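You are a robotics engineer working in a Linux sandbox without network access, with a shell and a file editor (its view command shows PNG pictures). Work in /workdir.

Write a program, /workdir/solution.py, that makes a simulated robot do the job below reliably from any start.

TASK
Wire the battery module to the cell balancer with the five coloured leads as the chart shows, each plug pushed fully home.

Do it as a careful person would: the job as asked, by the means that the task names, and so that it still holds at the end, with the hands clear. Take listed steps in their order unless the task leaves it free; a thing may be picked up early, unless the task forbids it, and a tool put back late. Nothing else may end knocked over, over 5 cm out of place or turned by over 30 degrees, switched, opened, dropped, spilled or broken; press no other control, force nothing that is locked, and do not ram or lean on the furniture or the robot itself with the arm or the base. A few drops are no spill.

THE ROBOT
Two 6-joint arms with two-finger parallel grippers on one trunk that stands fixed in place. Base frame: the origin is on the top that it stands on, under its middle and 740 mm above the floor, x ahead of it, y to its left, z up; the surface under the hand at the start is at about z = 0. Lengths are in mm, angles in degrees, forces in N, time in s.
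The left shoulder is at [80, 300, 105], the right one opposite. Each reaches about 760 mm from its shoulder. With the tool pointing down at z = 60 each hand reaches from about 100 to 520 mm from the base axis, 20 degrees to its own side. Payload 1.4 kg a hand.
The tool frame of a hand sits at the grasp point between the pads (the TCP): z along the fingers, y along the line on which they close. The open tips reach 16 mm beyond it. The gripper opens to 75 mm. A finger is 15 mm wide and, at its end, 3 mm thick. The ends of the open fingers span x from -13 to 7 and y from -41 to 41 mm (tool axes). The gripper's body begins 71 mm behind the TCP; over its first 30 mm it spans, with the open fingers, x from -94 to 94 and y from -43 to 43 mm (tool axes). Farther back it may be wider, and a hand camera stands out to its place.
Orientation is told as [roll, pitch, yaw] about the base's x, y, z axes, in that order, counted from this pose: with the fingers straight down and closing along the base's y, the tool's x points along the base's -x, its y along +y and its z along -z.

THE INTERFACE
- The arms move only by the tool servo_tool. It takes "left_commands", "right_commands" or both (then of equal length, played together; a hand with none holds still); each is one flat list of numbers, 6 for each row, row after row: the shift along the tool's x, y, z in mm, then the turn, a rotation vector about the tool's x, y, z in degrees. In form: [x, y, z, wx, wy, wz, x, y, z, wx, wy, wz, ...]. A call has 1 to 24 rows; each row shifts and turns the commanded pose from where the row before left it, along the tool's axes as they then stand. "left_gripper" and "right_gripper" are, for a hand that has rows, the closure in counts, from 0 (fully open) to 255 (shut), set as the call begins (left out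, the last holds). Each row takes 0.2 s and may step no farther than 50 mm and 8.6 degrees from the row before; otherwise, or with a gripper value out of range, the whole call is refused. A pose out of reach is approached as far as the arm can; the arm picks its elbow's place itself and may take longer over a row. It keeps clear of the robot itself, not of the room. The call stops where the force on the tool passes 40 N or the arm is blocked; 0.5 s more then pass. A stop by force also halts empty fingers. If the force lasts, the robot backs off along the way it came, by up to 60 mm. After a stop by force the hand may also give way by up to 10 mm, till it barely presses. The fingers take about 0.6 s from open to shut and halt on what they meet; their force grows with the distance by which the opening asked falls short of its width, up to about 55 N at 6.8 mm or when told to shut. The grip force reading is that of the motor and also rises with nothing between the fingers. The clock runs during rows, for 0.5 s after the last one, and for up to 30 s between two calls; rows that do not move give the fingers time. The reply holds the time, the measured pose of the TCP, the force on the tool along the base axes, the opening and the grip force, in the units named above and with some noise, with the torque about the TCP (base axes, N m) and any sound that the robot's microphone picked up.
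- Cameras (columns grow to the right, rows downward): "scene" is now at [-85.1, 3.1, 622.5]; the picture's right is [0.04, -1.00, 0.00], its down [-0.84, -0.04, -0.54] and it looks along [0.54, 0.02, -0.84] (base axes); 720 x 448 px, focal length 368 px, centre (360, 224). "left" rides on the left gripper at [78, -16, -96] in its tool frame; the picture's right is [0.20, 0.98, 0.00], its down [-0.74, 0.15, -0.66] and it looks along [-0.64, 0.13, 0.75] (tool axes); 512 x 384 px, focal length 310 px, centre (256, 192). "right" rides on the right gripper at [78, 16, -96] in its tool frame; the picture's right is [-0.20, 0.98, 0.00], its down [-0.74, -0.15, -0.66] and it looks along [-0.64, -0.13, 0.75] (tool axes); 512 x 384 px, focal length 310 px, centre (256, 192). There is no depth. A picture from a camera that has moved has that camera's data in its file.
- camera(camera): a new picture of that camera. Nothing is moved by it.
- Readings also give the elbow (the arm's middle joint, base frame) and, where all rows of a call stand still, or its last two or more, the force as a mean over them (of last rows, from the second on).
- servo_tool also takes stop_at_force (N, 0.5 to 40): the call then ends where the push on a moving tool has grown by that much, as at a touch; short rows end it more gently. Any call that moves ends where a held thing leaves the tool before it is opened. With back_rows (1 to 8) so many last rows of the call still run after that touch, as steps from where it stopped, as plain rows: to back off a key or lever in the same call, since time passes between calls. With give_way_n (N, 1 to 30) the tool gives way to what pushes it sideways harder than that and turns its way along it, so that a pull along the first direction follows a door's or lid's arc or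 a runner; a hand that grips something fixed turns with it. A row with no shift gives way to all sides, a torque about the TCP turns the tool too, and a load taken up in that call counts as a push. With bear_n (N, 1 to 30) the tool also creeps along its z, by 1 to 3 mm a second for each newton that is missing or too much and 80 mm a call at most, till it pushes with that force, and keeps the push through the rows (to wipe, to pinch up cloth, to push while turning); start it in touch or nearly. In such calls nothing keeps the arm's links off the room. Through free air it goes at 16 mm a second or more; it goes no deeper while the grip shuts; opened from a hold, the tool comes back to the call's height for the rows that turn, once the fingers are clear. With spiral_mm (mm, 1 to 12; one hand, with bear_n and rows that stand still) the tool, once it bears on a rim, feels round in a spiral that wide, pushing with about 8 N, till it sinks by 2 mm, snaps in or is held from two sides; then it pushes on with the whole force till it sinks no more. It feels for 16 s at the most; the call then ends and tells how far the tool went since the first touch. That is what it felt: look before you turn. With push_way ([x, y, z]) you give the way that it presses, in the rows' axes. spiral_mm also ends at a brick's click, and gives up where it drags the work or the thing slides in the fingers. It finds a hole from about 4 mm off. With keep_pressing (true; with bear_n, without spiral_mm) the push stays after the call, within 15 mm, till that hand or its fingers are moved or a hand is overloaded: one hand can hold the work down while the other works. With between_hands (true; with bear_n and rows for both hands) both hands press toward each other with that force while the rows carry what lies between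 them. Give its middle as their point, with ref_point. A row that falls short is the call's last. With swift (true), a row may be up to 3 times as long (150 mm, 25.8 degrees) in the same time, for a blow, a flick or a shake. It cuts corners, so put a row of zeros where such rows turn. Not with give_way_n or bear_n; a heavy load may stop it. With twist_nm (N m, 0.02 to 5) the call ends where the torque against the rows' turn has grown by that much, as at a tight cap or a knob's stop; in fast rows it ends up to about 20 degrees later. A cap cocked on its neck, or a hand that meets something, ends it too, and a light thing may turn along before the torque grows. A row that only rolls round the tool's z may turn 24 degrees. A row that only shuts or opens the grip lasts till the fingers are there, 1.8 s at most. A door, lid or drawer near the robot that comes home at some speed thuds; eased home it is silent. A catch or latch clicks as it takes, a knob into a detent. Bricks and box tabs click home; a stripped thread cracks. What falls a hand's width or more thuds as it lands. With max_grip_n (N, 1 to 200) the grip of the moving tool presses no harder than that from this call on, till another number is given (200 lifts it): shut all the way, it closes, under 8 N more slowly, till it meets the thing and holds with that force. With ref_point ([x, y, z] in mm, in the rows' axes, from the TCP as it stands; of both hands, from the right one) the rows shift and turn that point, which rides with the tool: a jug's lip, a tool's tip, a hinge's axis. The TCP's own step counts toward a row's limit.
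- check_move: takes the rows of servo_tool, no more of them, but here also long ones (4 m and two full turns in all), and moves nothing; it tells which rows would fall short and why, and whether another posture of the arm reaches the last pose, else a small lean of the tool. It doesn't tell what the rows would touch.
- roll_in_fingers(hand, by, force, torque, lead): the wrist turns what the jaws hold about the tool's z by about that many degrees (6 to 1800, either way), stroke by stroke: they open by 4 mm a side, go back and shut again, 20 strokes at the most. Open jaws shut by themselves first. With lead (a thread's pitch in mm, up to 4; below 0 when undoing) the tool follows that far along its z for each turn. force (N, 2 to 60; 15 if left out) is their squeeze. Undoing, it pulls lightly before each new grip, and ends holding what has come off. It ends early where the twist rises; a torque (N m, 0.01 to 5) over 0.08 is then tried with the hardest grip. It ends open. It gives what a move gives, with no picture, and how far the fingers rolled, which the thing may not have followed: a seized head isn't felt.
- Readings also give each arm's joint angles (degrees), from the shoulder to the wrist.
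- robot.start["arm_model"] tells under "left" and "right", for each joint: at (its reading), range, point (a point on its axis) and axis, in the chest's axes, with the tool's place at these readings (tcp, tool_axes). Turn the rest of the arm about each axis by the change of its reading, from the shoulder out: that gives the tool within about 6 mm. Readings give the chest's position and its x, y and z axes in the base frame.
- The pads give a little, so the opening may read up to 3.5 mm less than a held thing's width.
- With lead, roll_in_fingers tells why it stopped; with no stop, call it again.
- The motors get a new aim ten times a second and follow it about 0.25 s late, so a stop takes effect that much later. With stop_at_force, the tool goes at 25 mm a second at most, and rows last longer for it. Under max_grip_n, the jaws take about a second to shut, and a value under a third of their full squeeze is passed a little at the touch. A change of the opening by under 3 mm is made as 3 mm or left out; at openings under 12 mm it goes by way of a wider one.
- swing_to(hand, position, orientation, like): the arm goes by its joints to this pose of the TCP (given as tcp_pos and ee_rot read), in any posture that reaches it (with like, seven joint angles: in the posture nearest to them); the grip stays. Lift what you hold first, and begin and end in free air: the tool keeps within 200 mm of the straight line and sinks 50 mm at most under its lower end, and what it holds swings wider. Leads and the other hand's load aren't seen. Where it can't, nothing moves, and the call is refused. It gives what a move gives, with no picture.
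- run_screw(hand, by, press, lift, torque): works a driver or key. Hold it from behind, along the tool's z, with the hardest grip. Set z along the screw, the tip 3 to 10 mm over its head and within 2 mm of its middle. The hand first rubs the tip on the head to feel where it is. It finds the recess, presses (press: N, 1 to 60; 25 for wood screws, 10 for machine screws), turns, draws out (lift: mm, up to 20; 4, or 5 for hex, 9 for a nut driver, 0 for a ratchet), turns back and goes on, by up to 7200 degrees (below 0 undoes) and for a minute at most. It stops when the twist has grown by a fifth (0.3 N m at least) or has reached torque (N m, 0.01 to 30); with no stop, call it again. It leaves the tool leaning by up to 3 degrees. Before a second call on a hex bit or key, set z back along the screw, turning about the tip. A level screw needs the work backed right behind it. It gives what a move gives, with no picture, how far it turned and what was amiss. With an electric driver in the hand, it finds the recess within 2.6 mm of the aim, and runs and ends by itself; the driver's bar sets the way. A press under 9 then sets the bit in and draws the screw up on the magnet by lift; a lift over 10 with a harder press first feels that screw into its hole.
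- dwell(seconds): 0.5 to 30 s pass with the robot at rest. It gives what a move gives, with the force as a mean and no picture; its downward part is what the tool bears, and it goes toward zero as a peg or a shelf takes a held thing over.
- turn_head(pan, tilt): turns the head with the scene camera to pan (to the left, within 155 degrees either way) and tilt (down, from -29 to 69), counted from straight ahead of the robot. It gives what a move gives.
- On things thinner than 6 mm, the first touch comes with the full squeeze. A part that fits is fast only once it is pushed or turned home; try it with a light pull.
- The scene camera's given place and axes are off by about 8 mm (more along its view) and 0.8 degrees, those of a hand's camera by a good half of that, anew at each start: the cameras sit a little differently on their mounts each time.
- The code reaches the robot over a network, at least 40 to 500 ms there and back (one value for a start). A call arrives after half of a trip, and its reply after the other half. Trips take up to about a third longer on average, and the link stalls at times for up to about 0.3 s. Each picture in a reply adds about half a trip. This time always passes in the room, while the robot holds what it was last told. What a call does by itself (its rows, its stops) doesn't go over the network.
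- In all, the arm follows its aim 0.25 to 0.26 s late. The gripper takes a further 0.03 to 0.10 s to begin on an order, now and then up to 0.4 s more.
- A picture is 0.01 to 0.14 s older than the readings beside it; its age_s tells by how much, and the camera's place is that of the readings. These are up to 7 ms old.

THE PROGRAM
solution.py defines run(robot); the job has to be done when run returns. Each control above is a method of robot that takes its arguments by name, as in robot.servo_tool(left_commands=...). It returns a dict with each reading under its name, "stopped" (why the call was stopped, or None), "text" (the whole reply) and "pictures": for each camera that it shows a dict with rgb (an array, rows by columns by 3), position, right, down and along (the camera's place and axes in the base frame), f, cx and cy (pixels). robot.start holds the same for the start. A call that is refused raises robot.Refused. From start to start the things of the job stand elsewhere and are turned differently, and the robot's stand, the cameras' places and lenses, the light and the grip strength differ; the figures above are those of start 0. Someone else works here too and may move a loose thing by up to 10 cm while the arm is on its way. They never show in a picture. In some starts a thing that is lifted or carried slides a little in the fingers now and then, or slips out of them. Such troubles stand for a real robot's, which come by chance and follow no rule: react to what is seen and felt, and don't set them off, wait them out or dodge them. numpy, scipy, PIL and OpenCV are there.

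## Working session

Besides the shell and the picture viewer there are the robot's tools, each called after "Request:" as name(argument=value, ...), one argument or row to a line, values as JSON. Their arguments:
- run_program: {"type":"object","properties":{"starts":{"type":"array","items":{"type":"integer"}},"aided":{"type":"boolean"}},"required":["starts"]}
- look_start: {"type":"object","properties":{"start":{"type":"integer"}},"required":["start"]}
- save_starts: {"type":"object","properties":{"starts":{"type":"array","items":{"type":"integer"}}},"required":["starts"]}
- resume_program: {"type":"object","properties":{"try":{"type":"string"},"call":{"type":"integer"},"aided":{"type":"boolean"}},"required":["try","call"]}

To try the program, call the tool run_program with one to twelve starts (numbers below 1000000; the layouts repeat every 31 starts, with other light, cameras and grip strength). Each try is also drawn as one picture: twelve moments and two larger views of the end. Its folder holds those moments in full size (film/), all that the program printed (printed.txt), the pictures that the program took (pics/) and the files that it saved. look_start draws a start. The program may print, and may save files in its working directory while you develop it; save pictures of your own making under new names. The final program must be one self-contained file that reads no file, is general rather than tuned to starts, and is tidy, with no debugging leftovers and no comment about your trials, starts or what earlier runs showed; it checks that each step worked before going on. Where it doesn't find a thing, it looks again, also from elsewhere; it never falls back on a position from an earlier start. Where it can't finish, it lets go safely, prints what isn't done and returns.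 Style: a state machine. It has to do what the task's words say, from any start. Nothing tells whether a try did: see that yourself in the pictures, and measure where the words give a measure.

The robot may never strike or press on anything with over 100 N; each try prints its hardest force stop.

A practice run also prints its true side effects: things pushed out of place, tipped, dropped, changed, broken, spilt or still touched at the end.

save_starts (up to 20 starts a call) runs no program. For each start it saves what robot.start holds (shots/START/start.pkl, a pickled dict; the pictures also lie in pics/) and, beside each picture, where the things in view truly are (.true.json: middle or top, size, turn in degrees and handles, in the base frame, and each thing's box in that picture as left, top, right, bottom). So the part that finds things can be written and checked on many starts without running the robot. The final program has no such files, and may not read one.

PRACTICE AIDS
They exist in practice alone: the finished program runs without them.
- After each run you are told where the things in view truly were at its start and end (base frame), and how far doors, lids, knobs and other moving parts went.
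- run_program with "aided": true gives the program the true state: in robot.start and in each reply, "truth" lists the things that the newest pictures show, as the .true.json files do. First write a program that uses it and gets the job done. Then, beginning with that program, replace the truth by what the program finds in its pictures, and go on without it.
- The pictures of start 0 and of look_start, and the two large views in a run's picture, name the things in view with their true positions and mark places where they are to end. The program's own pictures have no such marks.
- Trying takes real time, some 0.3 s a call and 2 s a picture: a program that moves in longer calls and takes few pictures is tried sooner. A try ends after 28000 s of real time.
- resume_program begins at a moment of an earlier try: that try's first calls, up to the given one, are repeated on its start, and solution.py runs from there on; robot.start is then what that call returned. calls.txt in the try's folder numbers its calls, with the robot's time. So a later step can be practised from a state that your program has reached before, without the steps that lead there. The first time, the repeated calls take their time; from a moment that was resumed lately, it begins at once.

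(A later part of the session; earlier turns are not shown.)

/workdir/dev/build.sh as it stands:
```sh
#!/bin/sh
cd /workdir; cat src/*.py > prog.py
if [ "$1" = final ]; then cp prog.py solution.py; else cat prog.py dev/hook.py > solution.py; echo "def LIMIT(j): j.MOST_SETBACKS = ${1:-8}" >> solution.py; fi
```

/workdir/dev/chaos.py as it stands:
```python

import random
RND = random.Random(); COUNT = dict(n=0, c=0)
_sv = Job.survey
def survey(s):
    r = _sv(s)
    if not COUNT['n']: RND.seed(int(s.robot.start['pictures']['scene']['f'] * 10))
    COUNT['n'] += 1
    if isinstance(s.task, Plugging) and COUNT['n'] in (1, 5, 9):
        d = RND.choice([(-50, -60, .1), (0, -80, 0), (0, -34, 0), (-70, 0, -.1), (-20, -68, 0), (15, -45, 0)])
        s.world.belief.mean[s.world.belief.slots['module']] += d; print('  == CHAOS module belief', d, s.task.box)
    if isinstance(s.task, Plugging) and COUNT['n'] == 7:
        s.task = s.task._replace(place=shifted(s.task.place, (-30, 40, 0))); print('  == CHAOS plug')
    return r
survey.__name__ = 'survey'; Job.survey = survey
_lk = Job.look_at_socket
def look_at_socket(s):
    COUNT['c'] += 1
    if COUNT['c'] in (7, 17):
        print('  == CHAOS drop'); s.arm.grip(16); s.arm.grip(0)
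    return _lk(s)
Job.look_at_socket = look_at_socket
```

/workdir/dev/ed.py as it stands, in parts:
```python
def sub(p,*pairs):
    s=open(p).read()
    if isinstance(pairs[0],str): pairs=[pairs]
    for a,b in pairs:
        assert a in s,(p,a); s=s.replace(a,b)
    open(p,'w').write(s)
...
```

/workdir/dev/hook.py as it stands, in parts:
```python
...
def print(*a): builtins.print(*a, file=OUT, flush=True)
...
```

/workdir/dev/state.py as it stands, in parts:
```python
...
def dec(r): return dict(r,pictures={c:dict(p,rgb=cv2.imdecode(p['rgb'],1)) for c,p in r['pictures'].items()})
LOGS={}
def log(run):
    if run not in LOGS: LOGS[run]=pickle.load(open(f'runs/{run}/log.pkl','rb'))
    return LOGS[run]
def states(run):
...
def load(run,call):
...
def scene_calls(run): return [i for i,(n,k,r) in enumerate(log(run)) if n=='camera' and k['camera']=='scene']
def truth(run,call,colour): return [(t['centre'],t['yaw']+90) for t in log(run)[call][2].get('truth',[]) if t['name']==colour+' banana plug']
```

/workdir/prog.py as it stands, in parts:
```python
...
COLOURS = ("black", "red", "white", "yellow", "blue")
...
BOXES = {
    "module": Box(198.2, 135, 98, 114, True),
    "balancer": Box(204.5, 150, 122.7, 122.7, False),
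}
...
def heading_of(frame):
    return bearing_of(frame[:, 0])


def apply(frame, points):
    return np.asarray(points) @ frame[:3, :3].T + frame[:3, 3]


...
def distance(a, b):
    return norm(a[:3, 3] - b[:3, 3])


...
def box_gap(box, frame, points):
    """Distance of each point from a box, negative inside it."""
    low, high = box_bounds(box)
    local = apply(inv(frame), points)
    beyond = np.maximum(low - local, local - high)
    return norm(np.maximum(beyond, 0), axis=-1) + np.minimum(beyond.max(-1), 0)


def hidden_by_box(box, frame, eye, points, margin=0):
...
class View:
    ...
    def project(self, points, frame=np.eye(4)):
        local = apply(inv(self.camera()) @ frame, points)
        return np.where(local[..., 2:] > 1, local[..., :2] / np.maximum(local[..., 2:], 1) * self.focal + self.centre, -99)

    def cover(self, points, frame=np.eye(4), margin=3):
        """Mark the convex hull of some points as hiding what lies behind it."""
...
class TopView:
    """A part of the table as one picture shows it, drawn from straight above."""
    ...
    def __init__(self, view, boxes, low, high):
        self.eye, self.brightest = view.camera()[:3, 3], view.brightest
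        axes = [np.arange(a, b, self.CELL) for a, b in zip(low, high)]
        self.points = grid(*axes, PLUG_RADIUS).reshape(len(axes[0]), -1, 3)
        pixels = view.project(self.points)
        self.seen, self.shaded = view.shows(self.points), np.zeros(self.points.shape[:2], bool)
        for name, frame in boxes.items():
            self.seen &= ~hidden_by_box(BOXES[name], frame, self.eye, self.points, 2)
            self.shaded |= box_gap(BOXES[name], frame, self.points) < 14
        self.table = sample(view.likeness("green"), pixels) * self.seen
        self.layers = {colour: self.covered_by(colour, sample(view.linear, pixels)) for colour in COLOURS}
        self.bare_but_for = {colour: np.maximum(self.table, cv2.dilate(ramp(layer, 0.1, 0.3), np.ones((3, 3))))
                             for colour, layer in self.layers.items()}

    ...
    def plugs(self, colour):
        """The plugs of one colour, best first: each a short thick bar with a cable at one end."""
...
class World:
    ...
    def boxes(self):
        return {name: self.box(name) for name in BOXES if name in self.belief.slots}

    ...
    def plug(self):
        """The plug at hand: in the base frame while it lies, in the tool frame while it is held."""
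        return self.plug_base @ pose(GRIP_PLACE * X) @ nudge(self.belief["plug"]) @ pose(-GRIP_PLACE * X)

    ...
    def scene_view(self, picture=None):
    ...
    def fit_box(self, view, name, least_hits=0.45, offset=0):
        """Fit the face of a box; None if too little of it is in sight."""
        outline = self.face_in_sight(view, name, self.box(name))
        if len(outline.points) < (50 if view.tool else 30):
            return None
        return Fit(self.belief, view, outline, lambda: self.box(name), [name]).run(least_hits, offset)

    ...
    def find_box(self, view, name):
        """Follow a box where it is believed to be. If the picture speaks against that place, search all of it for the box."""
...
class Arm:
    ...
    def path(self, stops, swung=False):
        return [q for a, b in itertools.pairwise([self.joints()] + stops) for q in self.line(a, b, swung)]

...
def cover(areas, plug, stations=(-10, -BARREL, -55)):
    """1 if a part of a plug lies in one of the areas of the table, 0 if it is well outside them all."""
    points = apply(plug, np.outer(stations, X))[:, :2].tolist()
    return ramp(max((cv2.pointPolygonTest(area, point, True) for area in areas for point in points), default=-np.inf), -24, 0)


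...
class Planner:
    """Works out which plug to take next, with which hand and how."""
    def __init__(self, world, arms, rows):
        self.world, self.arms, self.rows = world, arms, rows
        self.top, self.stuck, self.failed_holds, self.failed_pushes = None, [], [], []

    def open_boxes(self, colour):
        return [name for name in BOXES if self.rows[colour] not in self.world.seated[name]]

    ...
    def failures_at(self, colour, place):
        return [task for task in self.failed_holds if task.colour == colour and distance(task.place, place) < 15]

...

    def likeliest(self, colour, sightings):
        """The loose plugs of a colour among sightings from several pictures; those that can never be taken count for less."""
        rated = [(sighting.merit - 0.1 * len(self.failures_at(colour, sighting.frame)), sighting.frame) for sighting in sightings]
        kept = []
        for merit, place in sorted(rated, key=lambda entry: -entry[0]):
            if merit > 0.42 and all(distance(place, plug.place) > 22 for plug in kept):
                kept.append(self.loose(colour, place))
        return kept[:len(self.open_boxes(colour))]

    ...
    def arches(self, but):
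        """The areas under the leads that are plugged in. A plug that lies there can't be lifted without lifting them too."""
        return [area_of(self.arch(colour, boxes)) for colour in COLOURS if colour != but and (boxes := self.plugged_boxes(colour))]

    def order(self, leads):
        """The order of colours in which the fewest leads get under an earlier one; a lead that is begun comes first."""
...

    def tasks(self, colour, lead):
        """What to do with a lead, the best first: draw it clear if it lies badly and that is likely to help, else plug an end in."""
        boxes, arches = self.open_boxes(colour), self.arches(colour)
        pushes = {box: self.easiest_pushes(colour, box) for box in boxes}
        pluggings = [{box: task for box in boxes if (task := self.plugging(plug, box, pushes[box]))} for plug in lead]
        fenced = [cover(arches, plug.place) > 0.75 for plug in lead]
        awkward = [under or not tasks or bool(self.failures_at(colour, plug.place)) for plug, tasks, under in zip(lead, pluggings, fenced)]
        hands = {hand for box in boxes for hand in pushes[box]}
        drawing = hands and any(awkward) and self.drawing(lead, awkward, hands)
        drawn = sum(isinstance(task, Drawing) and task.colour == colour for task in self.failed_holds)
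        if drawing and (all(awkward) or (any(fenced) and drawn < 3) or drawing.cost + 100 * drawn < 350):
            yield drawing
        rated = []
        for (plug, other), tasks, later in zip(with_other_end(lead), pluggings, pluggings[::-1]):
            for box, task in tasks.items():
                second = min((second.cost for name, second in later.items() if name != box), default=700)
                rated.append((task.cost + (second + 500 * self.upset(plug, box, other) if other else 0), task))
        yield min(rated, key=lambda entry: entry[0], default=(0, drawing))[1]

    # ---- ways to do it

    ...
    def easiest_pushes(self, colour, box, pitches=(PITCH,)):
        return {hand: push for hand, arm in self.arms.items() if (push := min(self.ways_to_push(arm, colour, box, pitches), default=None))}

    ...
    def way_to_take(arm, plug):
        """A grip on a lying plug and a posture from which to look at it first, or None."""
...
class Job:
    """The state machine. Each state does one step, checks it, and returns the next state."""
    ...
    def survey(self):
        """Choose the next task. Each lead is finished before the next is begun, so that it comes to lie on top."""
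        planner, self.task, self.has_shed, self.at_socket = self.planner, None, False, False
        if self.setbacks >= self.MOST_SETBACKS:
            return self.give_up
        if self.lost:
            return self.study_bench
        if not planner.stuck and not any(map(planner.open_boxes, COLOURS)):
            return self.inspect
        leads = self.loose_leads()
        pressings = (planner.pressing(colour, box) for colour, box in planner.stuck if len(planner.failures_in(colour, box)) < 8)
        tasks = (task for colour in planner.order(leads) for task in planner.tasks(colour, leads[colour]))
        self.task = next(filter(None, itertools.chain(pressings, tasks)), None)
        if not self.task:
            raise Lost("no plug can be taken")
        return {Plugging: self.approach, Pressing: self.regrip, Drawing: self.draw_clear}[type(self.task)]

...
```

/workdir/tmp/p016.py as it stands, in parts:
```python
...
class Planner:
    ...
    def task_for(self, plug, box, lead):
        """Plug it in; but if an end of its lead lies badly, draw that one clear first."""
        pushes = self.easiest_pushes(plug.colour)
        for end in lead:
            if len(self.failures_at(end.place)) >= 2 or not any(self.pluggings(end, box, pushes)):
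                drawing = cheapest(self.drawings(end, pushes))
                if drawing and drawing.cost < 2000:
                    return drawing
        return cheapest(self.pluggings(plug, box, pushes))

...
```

View /workdir/runs/038_start1031/film.png

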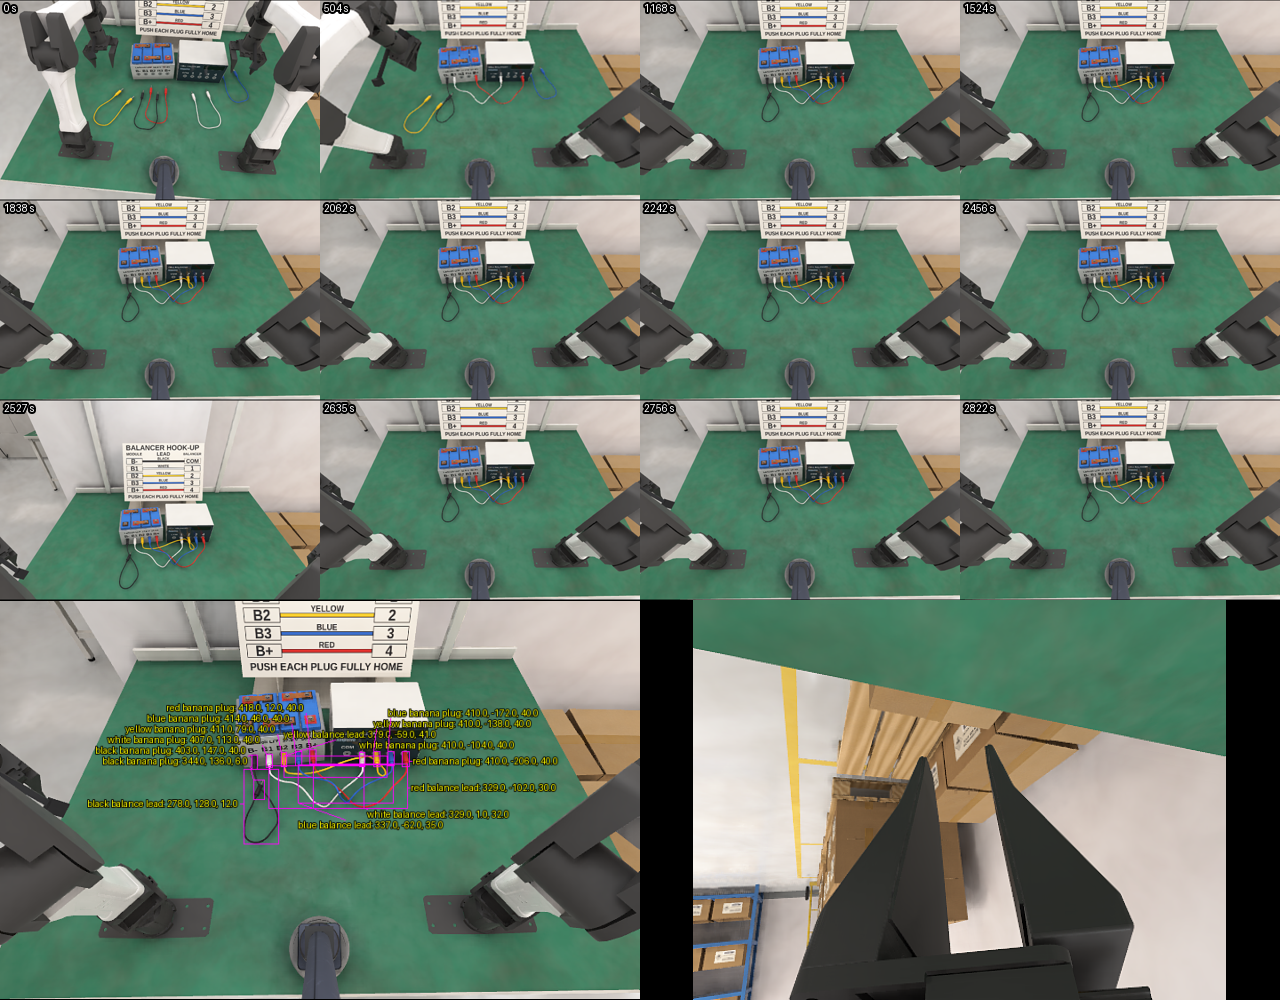

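```bash
cd /workdir && ls runs/038_start1031/pics | wc -l && ls runs/038_start1031/pics | grep scene | grep png | tr '\n' ' ' | cut -c1-1500; echo; cat dev/now.sh; cat dev/strip.py; cat dev/why.py; cat dev/state.py; grep -n turn_head runs/038_start1031/calls.txt | head -30 | tr '\n' ';'
```

```text
626
000_scene.png 008_scene.png 030_scene.png 050_scene.png 088_scene.png 1008_scene.png 1012_scene.png 1028_scene.png 1032_scene.png 1048_scene.png 1052_scene.png 1070_scene.png 1074_scene.png 1090_scene.png 1094_scene.png 1114_scene.png 1118_scene.png 1136_scene.png 1140_scene.png 1156_scene.png 1160_scene.png 1178_scene.png 1182_scene.png 1200_scene.png 1204_scene.png 1222_scene.png 127_scene.png 164_scene.png 186_scene.png 209_scene.png 245_scene.png 281_scene.png 320_scene.png 359_scene.png 373_scene.png 414_scene.png 431_scene.png 468_scene.png 472_scene.png 493_scene.png 497_scene.png 516_scene.png 520_scene.png 541_scene.png 545_scene.png 564_scene.png 568_scene.png 587_scene.png 591_scene.png 612_scene.png 616_scene.png 634_scene.png 638_scene.png 654_scene.png 658_scene.png 676_scene.png 680_scene.png 700_scene.png 704_scene.png 722_scene.png 726_scene.png 744_scene.png 748_scene.png 766_scene.png 770_scene.png 790_scene.png 794_scene.png 812_scene.png 816_scene.png 834_scene.png 838_scene.png 858_scene.png 862_scene.png 878_scene.png 882_scene.png 900_scene.png 904_scene.png 920_scene.png 924_scene.png 942_scene.png 946_scene.png 964_scene.png 968_scene.png 984_scene.png 988_scene.png 

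#!/bin/sh
# now.sh RUNDIR CALL EXTRA.py : present program + replay up to CALL + extra
cd /workdir; sh dev/build.sh 16; echo "RESUME = ('$1', $2)" >> solution.py; cat $3 >> solution.py
import sys,glob,cv2,numpy as np
rows=[]
for a in sys.argv[1:]:
    run,lo,hi=a.split(':'); fs=[f for f in sorted(glob.glob(f'runs/{run}/pics/*.png')) if int(lo)<=int(f.split('/')[-1][:3])<=int(hi)]
    if len(fs)>5: fs=fs[:1]+fs[-4:]
    ims=[]
    for f in fs:
        im=cv2.imread(f); im=im[90:330,200:520] if 'scene' in f else im[::-1,::-1]
        im=cv2.resize(im,(320,240),interpolation=cv2.INTER_AREA); cv2.putText(im,run[-4:]+' '+f.split('/')[-1][:-4],(3,14),0,.45,(0,255,255)); ims.append(im)
    rows.append(np.hstack(ims+[np.zeros((240,320,3),np.uint8)]*(5-len(ims))))
cv2.imwrite('tmp/a.png',np.vstack(rows))
import sys; sys.path.insert(0,'dev')
from state import *
run=sys.argv[1]; colour=sys.argv[2]
for call in map(int,sys.argv[3:]):
    j=load(run,call); w=j.world; P=j.planner
    v=w.scene_view(); P.top=TopView(v,w.boxes(),(60,-560),(700,560))
    lead=P.likeliest(colour,P.top.plugs(colour))
    for box in P.open_boxes(colour):
        pushes=P.easiest_pushes(colour,box); print(call,box,brief(P.socket(colour,box)),{h:(round(p[0]),round(np.degrees(p[1]))) for h,p in pushes.items()})
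        for p in lead: print('    ',brief(p.place),'cover',cover(P.arches(colour),p.place),{h:P.way_to_take(a,p.place) is not None for h,a in j.arms.items()})
# load(run, call): present code's World/Planner in the state that the run's own program had just before that call
import sys,pickle,os,glob,importlib.util; sys.path.insert(0,'.'); os.environ['OUTF']='tmp/replay.txt'
import numpy as np, cv2, prog
from prog import *
np.set_printoptions(suppress=True,precision=1,linewidth=200)
def brief(F): return f"({F[0,3]:.0f} {F[1,3]:.0f} h{np.degrees(heading_of(F)):.0f})"
def dec(r): return dict(r,pictures={c:dict(p,rgb=cv2.imdecode(p['rgb'],1)) for c,p in r['pictures'].items()})
LOGS={}
def log(run):
    if run not in LOGS: LOGS[run]=pickle.load(open(f'runs/{run}/log.pkl','rb'))
    return LOGS[run]
def states(run):
    f=f'tmp/state_{run}.pkl'; L=log(run)
    if not os.path.exists(f):
        spec=importlib.util.spec_from_file_location('S',f'runs/{run}/solution.py'); S=importlib.util.module_from_spec(spec); spec.loader.exec_module(S); out={}
        class End(BaseException): pass
        class Play:
            class Refused(Exception): pass
            def __init__(s): s.start=dec(L[0][2]); s.i=0
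            def __getattr__(s,name):
                def g(**k):
                    s.i+=1
                    if s.i>=len(L) or L[s.i][0]!=name: raise End
                    if name=='camera':
                        w=S.JOB.world; out[s.i]=pickle.dumps((w.belief.slots,w.belief.mean,w.belief.cov,w.seated,w.last_seen_from,{k:v for k,v in w.readings.items() if k!='pictures'},w.plug_colour,w.plug_base,w.holder))
                    return dec(L[s.i][2])
                return g
        try: S.run(Play())
        except End: pass
        pickle.dump(out,open(f,'wb'))
    return pickle.load(open(f,'rb'))
def load(run,call):
    L=log(run)
    class R:
        start=dec(L[0][2]); Refused=KeyboardInterrupt
        def camera(s,camera): return dec(L[call][2])
    j=Job(R()); w=j.world
    w.belief.slots,w.belief.mean,w.belief.cov,w.seated,w.last_seen_from,w.readings,w.plug_colour,w.plug_base,w.holder=pickle.loads(states(run)[call])
    for k,n in (('girth',1),('plug',6)):
        if k not in w.belief.slots: w.belief.reset(k,[0]*n)
    j.planner=Planner(w,j.arms,dict(black=0,white=1,yellow=2,blue=3,red=4))
    return j
def scene_calls(run): return [i for i,(n,k,r) in enumerate(log(run)) if n=='camera' and k['camera']=='scene']
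def truth(run,call,colour): return [(t['centre'],t['yaw']+90) for t in log(run)[call][2].get('truth',[]) if t['name']==colour+' banana plug']
5:5 12.1 s turn_head;7:7 15.2 s turn_head;429:429 786.2 s turn_head;431:431 789.1 s turn_head;453:453 855.0 s turn_head;455:455 857.9 s turn_head;475:475 915.1 s turn_head;477:477 918.0 s turn_head;499:499 984.0 s turn_head;501:501 986.9 s turn_head;521:521 1044.1 s turn_head;523:523 1047.0 s turn_head;543:543 1104.4 s turn_head;545:545 1107.5 s turn_head;567:567 1172.6 s turn_head;569:569 1175.5 s turn_head;589:589 1231.0 s turn_head;591:591 1233.8 s turn_head;609:609 1282.7 s turn_head;611:611 1285.5 s turn_head;631:631 1341.4 s turn_head;633:633 1344.2 s turn_head;655:655 1409.1 s turn_head;657:657 1411.9 s turn_head;677:677 1468.3 s turn_head;679:679 1471.2 s turn_head;699:699 1528.3 s turn_head;701:701 1531.2 s turn_head;721:721 1587.8 s turn_head;723:723 1590.6 s turn_head;
```

Request:
save_starts(
  starts=[1031],
)

```text
shots/1031: start.pkl, pics/000_scene.true.json, pics/000_right.true.json, pics/000_left.true.json
```

```bash
cd /workdir && cat runs/038_start1031/pics/468_scene.json | head -c 900; echo; ls runs/038_start1031/pics | grep png | sort -n | awk '{printf "%s ", $1}' | sed 's/.png//g' | cut -c1-4200 | tr ' ' '\n' | awk -F_ '$1>=150 && $1<=215 || $1>=425 && $1<=495' | tr '\n' ' '; sed -n 420,456p runs/038_start1031/calls.txt | tr '\n' ';'
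```

```text
{"position": [-84.3, 0.0, 623.3], "right": [-0.0001, -1.0, 0.0], "down": [-0.8388, 0.0001, -0.5445], "along": [0.5445, 0.0, -0.8388], "f": 362.2, "cx": 360.0, "cy": 224.0, "age_s": 0.048}
164_scene 186_scene 209_scene 212_left 214_left 431_scene 433_right 435_right 450_right 452_right 454_right 468_scene 472_scene 476_left 478_left 480_left 482_left 488_right 490_right 493_scene 420 769.7 s servo_tool;421 770.6 s servo_tool;422 772.3 s servo_tool;423 774.1 s servo_tool;424 779.6 s servo_tool;425 781.1 s servo_tool;426 781.2 s camera;427 783.8 s servo_tool;428 784.8 s servo_tool;429 786.2 s turn_head;430 786.2 s camera;431 789.1 s turn_head;432 794.7 s servo_tool;433 796.9 s servo_tool;434 797.0 s camera;435 803.0 s servo_tool;436 803.1 s camera;437 810.4 s servo_tool;438 810.5 s camera;439 817.8 s servo_tool;440 817.8 s camera;441 827.6 s servo_tool;442 828.6 s servo_tool;443 834.1 s servo_tool;444 834.9 s servo_tool;445 835.0 s camera;446 842.1 s servo_tool;447 842.2 s camera;448 848.1 s servo_tool;449 850.0 s servo_tool;450 850.0 s camera;451 852.7 s servo_tool;452 853.7 s servo_tool;453 855.0 s turn_head;454 855.1 s camera;455 857.9 s turn_head;456 863.4 s servo_tool;
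```

```bash
cd /workdir && cat > dev/offline.py <<'E'
# a Job whose belief is built from saved pictures of an unhooked run
import sys, pickle, json; sys.path.insert(0, '.')
import numpy as np, cv2, prog
from prog import *
np.set_printoptions(suppress=True, precision=1, linewidth=200)
def brief(F): return f"({F[0,3]:.0f} {F[1,3]:.0f} h{np.degrees(heading_of(F)):.0f})"
def picture(run, name):
    p = json.load(open(f'runs/{run}/pics/{name}.json')); p['rgb'] = cv2.imread(f'runs/{run}/pics/{name}.png')[..., ::-1].copy(); return p
def job(start, run, name, seated):
    st = pickle.load(open(f'shots/{start}/start.pkl', 'rb'))
    class R:
        start = st; Refused = KeyboardInterrupt
        def camera(s, camera): return dict(pictures={camera: picture(run, name)})
    j = Job(R()); w = j.world
    parked = {h: a.parked() for h, a in j.arms.items()}
    w.joints = lambda hand, tool=None: parked[hand]
    w.seated = seated
    v = w.scene_view(); assert all([w.find_box(v, n) for n in ('balancer', 'module')])
    j.planner = Planner(w, j.arms, dict(black=0, white=1, yellow=2, blue=3, red=4))
    return j
E
cat > tmp/w1.py <<'E'
import sys; sys.path.insert(0,'dev')
from offline import *
for name in ('431_scene','468_scene','493_scene'):
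    j = job(1031,'038_start1031',name,dict(module={0,1,2,3,4},balancer={1,2,3,4})); w=j.world; P=j.planner
    print(name,[brief(b) for b in w.boxes().values()])
    v=w.scene_view(); P.top=TopView(v,w.boxes(),(60,-560),(700,560))
    S=P.top.plugs('black'); print([(round(s.merit,2),brief(s.frame)) for s in S])
    lead=P.likeliest('black',S)
    pushes=P.easiest_pushes('black','balancer'); print({h:(round(p[0]),round(np.degrees(p[1]))) for h,p in pushes.items()})
    for p in lead:
        print('  ',brief(p.place),'cover',cover(P.arches('black'),p.place),{h:P.way_to_take(a,p.place) is not None for h,a in j.arms.items()},'cable',len(p.cable))
    print('  ',[t and (type(t).__name__,round(t.cost)) for t in P.tasks('black',lead)])
E
python3 tmp/w1.py; python3 - <<'E'
import cv2,numpy as np
r='/workdir/runs/038_start1031/pics/'
a=[cv2.resize(cv2.imread(r+n+'_scene.png')[90:300,200:480],(640,480),interpolation=cv2.INTER_CUBIC) for n in('164','186','209','431')]
cv2.imwrite('/workdir/tmp/a.png',np.vstack([np.hstack(a[:2]),np.hstack(a[2:])]))
E
```

```text
431_scene ['(417 87 h7)', '(420 -131 h1)']
[(np.float32(0.89), '(594 -18 h0)'), (np.float32(0.84), '(348 138 h-15)'), (np.float32(0.59), '(393 -167 h-158)'), (np.float32(0.56), '(395 27 h-158)')]
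{'left': (0, 0), 'right': (15, -15)}
   (594 -18 h0) cover 0.0 {'left': False, 'right': False} cable 4
   [None]
468_scene ['(417 86 h7)', '(420 -132 h1)']
[(np.float32(0.88), '(594 -20 h0)'), (np.float32(0.83), '(348 138 h-15)'), (np.float32(0.6), '(391 -167 h-158)'), (np.float32(0.54), '(390 72 h172)')]
{'left': (0, 0), 'right': (13, -15)}
   (594 -20 h0) cover 0.0 {'left': False, 'right': False} cable 4
   [None]
493_scene ['(417 87 h7)', '(419 -131 h1)']
[(np.float32(0.89), '(610 -18 h0)'), (np.float32(0.87), '(350 138 h-15)'), (np.float32(0.64), '(391 -167 h-158)'), (np.float32(0.63), '(390 70 h-180)')]
{'left': (0, 0), 'right': (13, -15)}
   (610 -18 h0) cover 0.0 {'left': False, 'right': False} cable 3
   [None]
```

View /workdir/tmp/a.png

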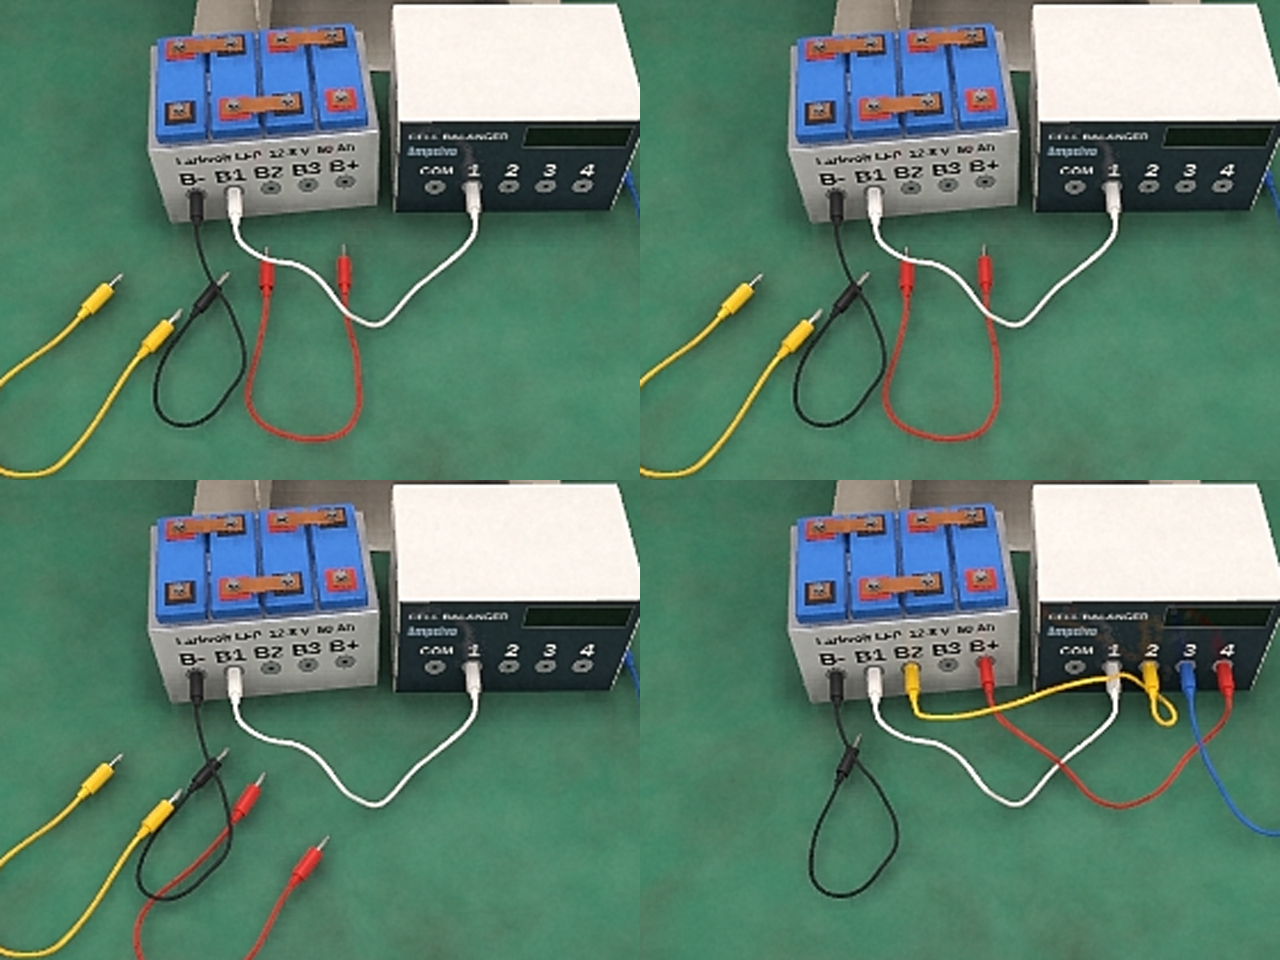

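```bash
cd /workdir && cat dev/ed.py && python3 - <<'E'
import sys; sys.path.insert(0,'dev')
from ed import *
sub(B, '''            self.seen &= ~hidden_by_box(BOXES[name], frame, self.eye, self.points, 2)
            self.shaded |= box_gap(BOXES[name], frame, self.points) < 14
''', '''            self.seen &= ~hidden_by_box(BOXES[name], frame, self.eye, self.points, 2)
            # Shadows look like a black lead: at the foot of a box, and behind it where the chart stands.
            self.shaded |= (box_gap(BOXES[name], frame, self.points) < 14) | (apply(inv(frame), self.points)[..., 0] > BOXES[name].depth)
''')
sub(J, '''        self.top, self.stuck, self.failed_holds, self.failed_pushes = None, [], [], []
''', '''        self.top, self.stuck = None, []
        self.failed_holds, self.failed_pushes, self.dead_ends = [], [], []
''')
sub(J, '''    def likeliest(self, colour, sightings):
        """The loose plugs of a colour among sightings from several pictures; those that can never be taken count for less."""
        rated = [(sighting.merit - 0.1 * len(self.failures_at(colour, sighting.frame)), sighting.frame) for sighting in sightings]
''', '''    def doubt(self, colour, place):
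        """A sighting counts for less each time that a hand fails there, or that no way is found to get at it."""
        dead_ends = [plug for plug in self.dead_ends if plug.colour == colour and distance(plug.place, place) < 25]
        return 0.1 * (len(self.failures_at(colour, place)) + len(dead_ends))

    def likeliest(self, colour, sightings):
        """The loose plugs of a colour among sightings from several pictures."""
        rated = [(sighting.merit - self.doubt(colour, sighting.frame), sighting.frame) for sighting in sightings]
''')
sub(J, '''        yield min(rated, key=lambda entry: entry[0], default=(0, drawing))[1]
''', '''        yield min(rated, key=lambda entry: entry[0], default=(0, drawing))[1]
        self.dead_ends += lead
''')
E
sh dev/build.sh final; python3 tmp/w1.py
```

```text
def sub(p,*pairs):
    s=open(p).read()
    if isinstance(pairs[0],str): pairs=[pairs]
    for a,b in pairs:
        assert a in s,(p,a); s=s.replace(a,b)
    open(p,'w').write(s)
def between(p,a,b,new):
    s=open(p).read(); i=s.index(a); j=s.index(b,i); open(p,'w').write(s[:i]+new+s[j:])
A,B,C,D,J=('src/'+n+'.py' for n in ('a_geometry','b_sight','c_world','d_motion','e_job'))
431_scene ['(417 87 h7)', '(420 -131 h1)']
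[(np.float32(0.84), '(348 138 h-15)'), (np.float32(0.59), '(393 -167 h-158)'), (np.float32(0.56), '(395 27 h-158)'), (np.float32(0.52), '(390 70 h-180)')]
{'left': (0, 0), 'right': (15, -15)}
   (348 138 h-15) cover 0.0 {'left': True, 'right': False} cable 10
   [('Plugging', -4)]
468_scene ['(417 86 h7)', '(420 -132 h1)']
[(np.float32(0.83), '(348 138 h-15)'), (np.float32(0.6), '(391 -167 h-158)'), (np.float32(0.54), '(390 72 h172)')]
{'left': (0, 0), 'right': (13, -15)}
   (348 138 h-15) cover 0.0 {'left': True, 'right': False} cable 10
   [('Plugging', -4)]
493_scene ['(417 87 h7)', '(419 -131 h1)']
[(np.float32(0.87), '(350 138 h-15)'), (np.float32(0.64), '(391 -167 h-158)'), (np.float32(0.63), '(390 70 h-180)')]
{'left': (0, 0), 'right': (13, -15)}
   (350 138 h-15) cover 0.0 {'left': True, 'right': False} cable 11
   [('Plugging', -4)]
```

```bash
cd /workdir && python3 - <<'E'
import sys; sys.path.insert(0,'dev')
from ed import *
sub(J, '''    def tasks(self, colour, lead):
        """What to do with a lead, the best first: draw it clear if it lies badly and that is likely to help, else plug an end in."""
''', '''    def task_for(self, colour, lead):
        """Draw a lead clear if it lies badly and that is likely to help, else plug an end in; None if neither can be done."""
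''')
sub(J, '''            yield drawing
''', '''            return drawing
''')
sub(J, '''        yield min(rated, key=lambda entry: entry[0], default=(0, drawing))[1]
        self.dead_ends += lead
''', '''        if not rated and not drawing:
            self.dead_ends += lead
            return None
        return min(rated, key=lambda entry: entry[0])[1] if rated else drawing
''')
sub(J, '''        tasks = (task for colour in planner.order(leads) for task in planner.tasks(colour, leads[colour]))
''', '''        tasks = (planner.task_for(colour, leads[colour]) for colour in planner.order(leads))
''')
E
sh dev/build.sh final; grep -n "\.tasks\|'tasks'" dev/hook.py dev/chaos.py
cat > tmp/w2.py <<'E'
import sys,os; sys.path.insert(0,'dev')
from state import *
from multiprocessing import Pool
def one(run):
    out=[]; n=0
    try: S=states(run)
    except Exception as e: return run,0,[repr(e)]
    L=log(run)
    for call in scene_calls(run):
        if call not in S or abs(L[call][2]['pictures']['scene']['along'][2]+.84)>.02 or abs(L[call][2]['pictures']['scene']['along'][1])>.05: continue
        j=load(run,call); w=j.world; P=j.planner
        if len(w.boxes())<2: continue
        v=w.scene_view(); w.fit_box(v,'balancer'); w.fit_box(v,'module'); P.top=TopView(v,w.boxes(),(60,-560),(700,560))
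        for c in COLOURS:
            if not P.open_boxes(c): continue
            T=[np.array(t[0]) for t in truth(run,call,c) if t[0][2]<25]
            SS=P.top.plugs(c); 
            for p in P.likeliest(c,SS):
                n+=1; m=apply(p.place,-9.5*X)
                if not any(norm(m[:2]-t[:2])<18 for t in T):
                    out.append(f"{call} {c} {brief(p.place)} merit {[round(float(s.merit),2) for s in SS]} true {[t[:2].tolist() for t in T]}")
    LOGS.clear()
    return run,n,out
runs=[d.split('/')[1] for d in sorted(glob.glob('runs/03[0-5]*/log.pkl')+glob.glob('runs/02[89]*/log.pkl')) if not d.startswith('runs/032') and not d.startswith('runs/033')]
tot=0
with Pool(min(6,os.cpu_count())) as p:
    for run,n,out in p.imap(one,runs):
        tot+=n
        for o in out[:4]: print(run,o)
        if len(out)>4: print(run,'...',len(out))
print(len(runs),'runs',tot,'chosen sightings')
E
nproc; OMP_NUM_THREADS=1 timeout 570 python3 tmp/w2.py 2>&1 | cut -c1-170 | tail -60
```

```text
2
```

```bash
cd /workdir && ls tmp/state_* | wc -l; ls runs/*/log.pkl | wc -l; (OMP_NUM_THREADS=1 OPENBLAS_NUM_THREADS=1 nohup python3 -u tmp/w2.py > tmp/w2.txt 2>&1 &) ; sleep 560; cut -c1-170 tmp/w2.txt | tail -40; ls tmp/state_* | wc -l
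```

```text
34
60
028_start185 114 white (151 8 h120) merit [0.8, 0.68] true [[170.0, -21.0], [177.0, -53.0]]
028_start185 170 white (155 2 h120) merit [0.81, 0.74] true [[170.0, -21.0], [177.0, -53.0]]
028_start185 190 white (155 2 h120) merit [0.81, 0.74] true [[170.0, -21.0], [177.0, -53.0]]
seated 10 setbacks 3
seated 10 setbacks 4
029_start256 53 yellow (278 177 h-30) merit [0.92, 0.6] true [[326.0, 230.0], [287.0, 172.0]]
029_start256 147 yellow (278 175 h-30) merit [0.94, 0.92] true [[326.0, 230.0], [287.0, 172.0]]
029_start256 180 yellow (316 235 h-30) merit [0.94, 0.93] true [[326.0, 230.0], [287.0, 172.0]]
029_start256 196 yellow (316 235 h-30) merit [0.94, 0.92] true [[326.0, 230.0], [287.0, 172.0]]
029_start256 ... 8
030_start249 21 blue (377 -357 h-38) merit [0.88, 0.87] true [[428.0, -282.0], [385.0, -337.0]]
030_start249 21 blue (421 -303 h-38) merit [0.88, 0.87] true [[428.0, -282.0], [385.0, -337.0]]
030_start249 51 blue (377 -357 h-38) merit [0.88, 0.88] true [[428.0, -282.0], [385.0, -337.0]]
030_start249 51 blue (421 -303 h-38) merit [0.88, 0.88] true [[428.0, -282.0], [385.0, -337.0]]
030_start249 ... 23
seated 10 setbacks 3
seated 10 setbacks 4
seated 10 setbacks 4
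seated 10 setbacks 1
seated 10 setbacks 1
seated 10 setbacks 3
seated 10 setbacks 4
seated 10 setbacks 7
44
```

```bash
cd /workdir; pgrep -af w2.py | head -3; grep -v "^seated" tmp/w2.txt | cut -c1-170 | tail -50; cmp prog.py solution.py && echo same; diff -r tmp/src_036 src
```

```text
028_start185 114 white (151 8 h120) merit [0.8, 0.68] true [[170.0, -21.0], [177.0, -53.0]]
028_start185 170 white (155 2 h120) merit [0.81, 0.74] true [[170.0, -21.0], [177.0, -53.0]]
028_start185 190 white (155 2 h120) merit [0.81, 0.74] true [[170.0, -21.0], [177.0, -53.0]]
029_start256 53 yellow (278 177 h-30) merit [0.92, 0.6] true [[326.0, 230.0], [287.0, 172.0]]
029_start256 147 yellow (278 175 h-30) merit [0.94, 0.92] true [[326.0, 230.0], [287.0, 172.0]]
029_start256 180 yellow (316 235 h-30) merit [0.94, 0.93] true [[326.0, 230.0], [287.0, 172.0]]
029_start256 196 yellow (316 235 h-30) merit [0.94, 0.92] true [[326.0, 230.0], [287.0, 172.0]]
029_start256 ... 8
030_start249 21 blue (377 -357 h-38) merit [0.88, 0.87] true [[428.0, -282.0], [385.0, -337.0]]
030_start249 21 blue (421 -303 h-38) merit [0.88, 0.87] true [[428.0, -282.0], [385.0, -337.0]]
030_start249 51 blue (377 -357 h-38) merit [0.88, 0.88] true [[428.0, -282.0], [385.0, -337.0]]
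030_start249 51 blue (421 -303 h-38) merit [0.88, 0.88] true [[428.0, -282.0], [385.0, -337.0]]
030_start249 ... 23
034_start315 115 white (212 -128 h172) merit [0.78, 0.67] true [[279.0, -126.0], [245.0, -133.0]]
034_start315 278 white (216 -130 h165) merit [0.75, 0.66] true [[297.0, -140.0], [245.0, -135.0]]
034_start315 296 white (216 -130 h165) merit [0.75, 0.66] true [[297.0, -140.0], [245.0, -135.0]]
034_start321 415 blue (475 -321 h-23) merit [0.92, 0.6] true [[441.0, -249.0], [448.0, -308.0]]
034_start327 78 blue (338 -346 h0) merit [0.93, 0.93] true [[347.0, -273.0], [348.0, -343.0]]
034_start327 112 blue (338 -348 h0) merit [0.96, 0.93] true [[347.0, -273.0], [348.0, -343.0]]
034_start327 253 blue (338 -278 h0) merit [0.94, 0.92] true [[347.0, -273.0], [348.0, -343.0]]
034_start327 253 blue (338 -348 h0) merit [0.94, 0.92] true [[347.0, -273.0], [348.0, -343.0]]
034_start327 ... 24
034_start334 45 blue (664 218 h0) merit [0.77, 0.71] true [[472.0, -324.0]]
034_start334 78 blue (662 220 h0) merit [0.77, 0.74] true [[470.0, -255.0], [472.0, -324.0]]
034_start334 207 blue (668 218 h0) merit [0.78, 0.69] true [[472.0, -324.0]]
034_start336 218 black (290 -70 h-7) merit [0.92, 0.63] true [[264.0, 123.0], [306.0, -68.0]]
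034_start336 320 black (355 -71 h158) merit [0.92, 0.79] true [[379.0, 165.0], [383.0, -75.0]]
035_start321 93 black (203 385 h-128) merit [0.96, 0.91, 0.89, 0.53] true [[369.0, 186.0], [369.0, 116.0]]
035_start321 136 black (199 377 h-128) merit [0.94, 0.93, 0.93, 0.52] true [[369.0, 186.0], [369.0, 116.0]]
035_start321 273 yellow (434 286 h-15) merit [0.91, 0.91] true [[406.0, 292.0], [389.0, 225.0]]
035_start321 288 yellow (434 286 h-15) merit [0.91, 0.91] true [[406.0, 292.0], [389.0, 225.0]]
035_start321 ... 6
035_start347 278 yellow (445 335 h23) merit [0.87, 0.85] true [[418.0, 333.0], [449.0, 270.0]]
035_start352 21 black (203 373 h-128) merit [0.94, 0.92, 0.91, 0.69] true [[369.0, 186.0], [369.0, 116.0]]
035_start352 125 red (330 86 h-45) merit [0.89, 0.8] true [[306.0, 100.0], [305.0, 8.0]]
035_start352 169 black (211 385 h-128) merit [0.91, 0.91, 0.77, 0.57] true [[322.0, 190.0], [370.0, 116.0]]
035_start352 206 yellow (434 286 h-15) merit [0.92, 0.91] true [[406.0, 292.0], [389.0, 225.0]]
035_start352 ... 20
34 runs 3219 chosen sightings
same
diff -r tmp/src_036/b_sight.py src/b_sight.py
312c312,313
<             self.shaded |= box_gap(BOXES[name], frame, self.points) < 14
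---
>             # Shadows look like a black lead: at the foot of a box, and behind it where the chart stands.
>             self.shaded |= (box_gap(BOXES[name], frame, self.points) < 14) | (apply(inv(frame), self.points)[..., 0] > BOXES[name].depth)
diff -r tmp/src_036/e_job.py src/e_job.py
86c86,87
<         self.top, self.stuck, self.failed_holds, self.failed_pushes = None, [], [], []
---
>         self.top, self.stuck = None, []
>         self.failed_holds, self.failed_pushes, self.dead_ends = [], [], []
112a114,118
>     def doubt(self, colour, place):
>         """A sighting counts for less each time that a hand fails there, or that no way is found to get at it."""
>         dead_ends = [plug for plug in self.dead_ends if plug.colour == colour and distance(plug.place, place) < 25]
>         return 0.1 * (len(self.failures_at(colour, place)) + len(dead_ends))
> 
114,115c120,121
<         """The loose plugs of a colour among sightings from several pictures; those that can never be taken count for less."""
<         rated = [(sighting.merit - 0.1 * len(self.failures_at(colour, sighting.frame)), sighting.frame) for sighting in sightings]
---
>         """The loose plugs of a colour among sightings from several pictures."""
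>         rated = [(sighting.merit - self.doubt(colour, sighting.frame), sighting.frame) for sighting in sightings]
162,163c168,169
<     def tasks(self, colour, lead):
<         """What to do with a lead, the best first: draw it clear if it lies badly and that is likely to help, else plug an end in."""
---
>     def task_for(self, colour, lead):
>         """Draw a lead clear if it lies badly and that is likely to help, else plug an end in; None if neither can be done."""
173c179
<             yield drawing
---
>             return drawing
179c185,188
<         yield min(rated, key=lambda entry: entry[0], default=(0, drawing))[1]
---
>         if not rated and not drawing:
>             self.dead_ends += lead
>             return None
>         return min(rated, key=lambda entry: entry[0])[1] if rated else drawing
476c485
<         tasks = (task for colour in planner.order(leads) for task in planner.tasks(colour, leads[colour]))
---
>         tasks = (planner.task_for(colour, leads[colour]) for colour in planner.order(leads))
```

```bash
cd /workdir && cat > tmp/w3.py <<'E'
import sys,os; sys.path.insert(0,'dev')
from state import *
ims=[]
for run,call,c in (('035_start352',21,'black'),('035_start321',93,'black'),('034_start334',78,'blue'),('034_start315',278,'white')):
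    j=load(run,call); w=j.world; P=j.planner
    v=w.scene_view(); w.fit_box(v,'balancer'); w.fit_box(v,'module'); P.top=TopView(v,w.boxes(),(60,-560),(700,560))
    im=dec(log(run)[call][2])['pictures']['scene']['rgb'][...,::-1].copy()
    e=cv2.Canny(v.free*255,50,100)>0; im[e]=(0,255,255)
    for s in P.top.plugs(c):
        u=v.project(apply(s.frame,[(-14,0,0)]))[0]; cv2.circle(im,tuple(int(x) for x in u),12,(255,0,255),1); cv2.putText(im,f'{s.merit:.2f}',(int(u[0])+12,int(u[1])),0,.4,(255,0,255))
    ims.append(im)
    lead=P.likeliest(c,P.top.plugs(c)); t=P.task_for(c,lead); print(run,c,[brief(p.place) for p in lead],t and (type(t).__name__,brief(t.place),round(t.cost)))
cv2.imwrite('tmp/a.png',np.vstack([np.hstack(ims[:2]),np.hstack(ims[2:])]))
E
python3 tmp/w3.py; grep -n "TASK.*black" runs/035_start352/out.txt runs/035_start321/out.txt | cut -c1-150; grep -n "TASK.*blue" runs/034_start334/out.txt | cut -c1-150
```

```text
035_start352 black ['(203 373 h-128)', '(392 180 h0)'] ('Drawing', '(220 165 h76)', 159)
035_start321 black ['(390 180 h0)', '(203 385 h-128)'] ('Drawing', '(222 175 h65)', 218)
034_start334 blue ['(662 220 h0)', '(490 -318 h0)'] ('Plugging', '(662 220 h0)', -3)
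034_start315 white ['(297 -149 h-38)', '(216 -130 h165)'] ('Drawing', '(168 -38 h-15)', 208)
runs/035_start352/out.txt:317:  == TASK Plugg black cover 0.0 (390 182 6 h0) right module lean 15 cost 29
runs/035_start352/out.txt:344:  == TASK Drawi black cover 0.0 (339 186 6 h-13) left DRAW to (291 199 6 h-21) cost 42
runs/035_start352/out.txt:516:  == TASK Drawi black cover 0.0 (194 174 6 h85) left DRAW to (169 131 6 h100) cost 35
runs/035_start352/out.txt:540:  == TASK Plugg black cover 0.0 (310 196 6 h15) right module lean 15 cost 30
runs/035_start352/out.txt:579:  == TASK Plugg black cover 0.0 (424 178 6 h-15) left module lean -42 cost 54
runs/035_start352/out.txt:654:  == TASK Plugg black cover 0.0 (374 108 6 h-15) left balancer lean 0 cost -4
runs/035_start321/out.txt:531:  == TASK Plugg black cover 0.0 (392 182 6 h0) right module lean 15 cost 29
runs/035_start321/out.txt:611:  == TASK Plugg black cover 0.0 (394 108 6 h-7) left balancer lean 0 cost -4
1298:  == TASK Drawi blue cover 0.0 (314 -294 6 h123) right DRAW to (278 -330 6 h128) cost 54
1318:  == TASK Drawi blue cover 0.0 (292 -341 6 h-44) right DRAW to (252 -410 6 h-25) cost 54
1339:  == TASK Plugg blue cover 0.0 (356 -285 6 h30) right balancer lean 42 cost 46
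1407:  == TASK Plugg blue cover 0.0 (411 -333 6 h-23) right module lean 0 cost -14
```

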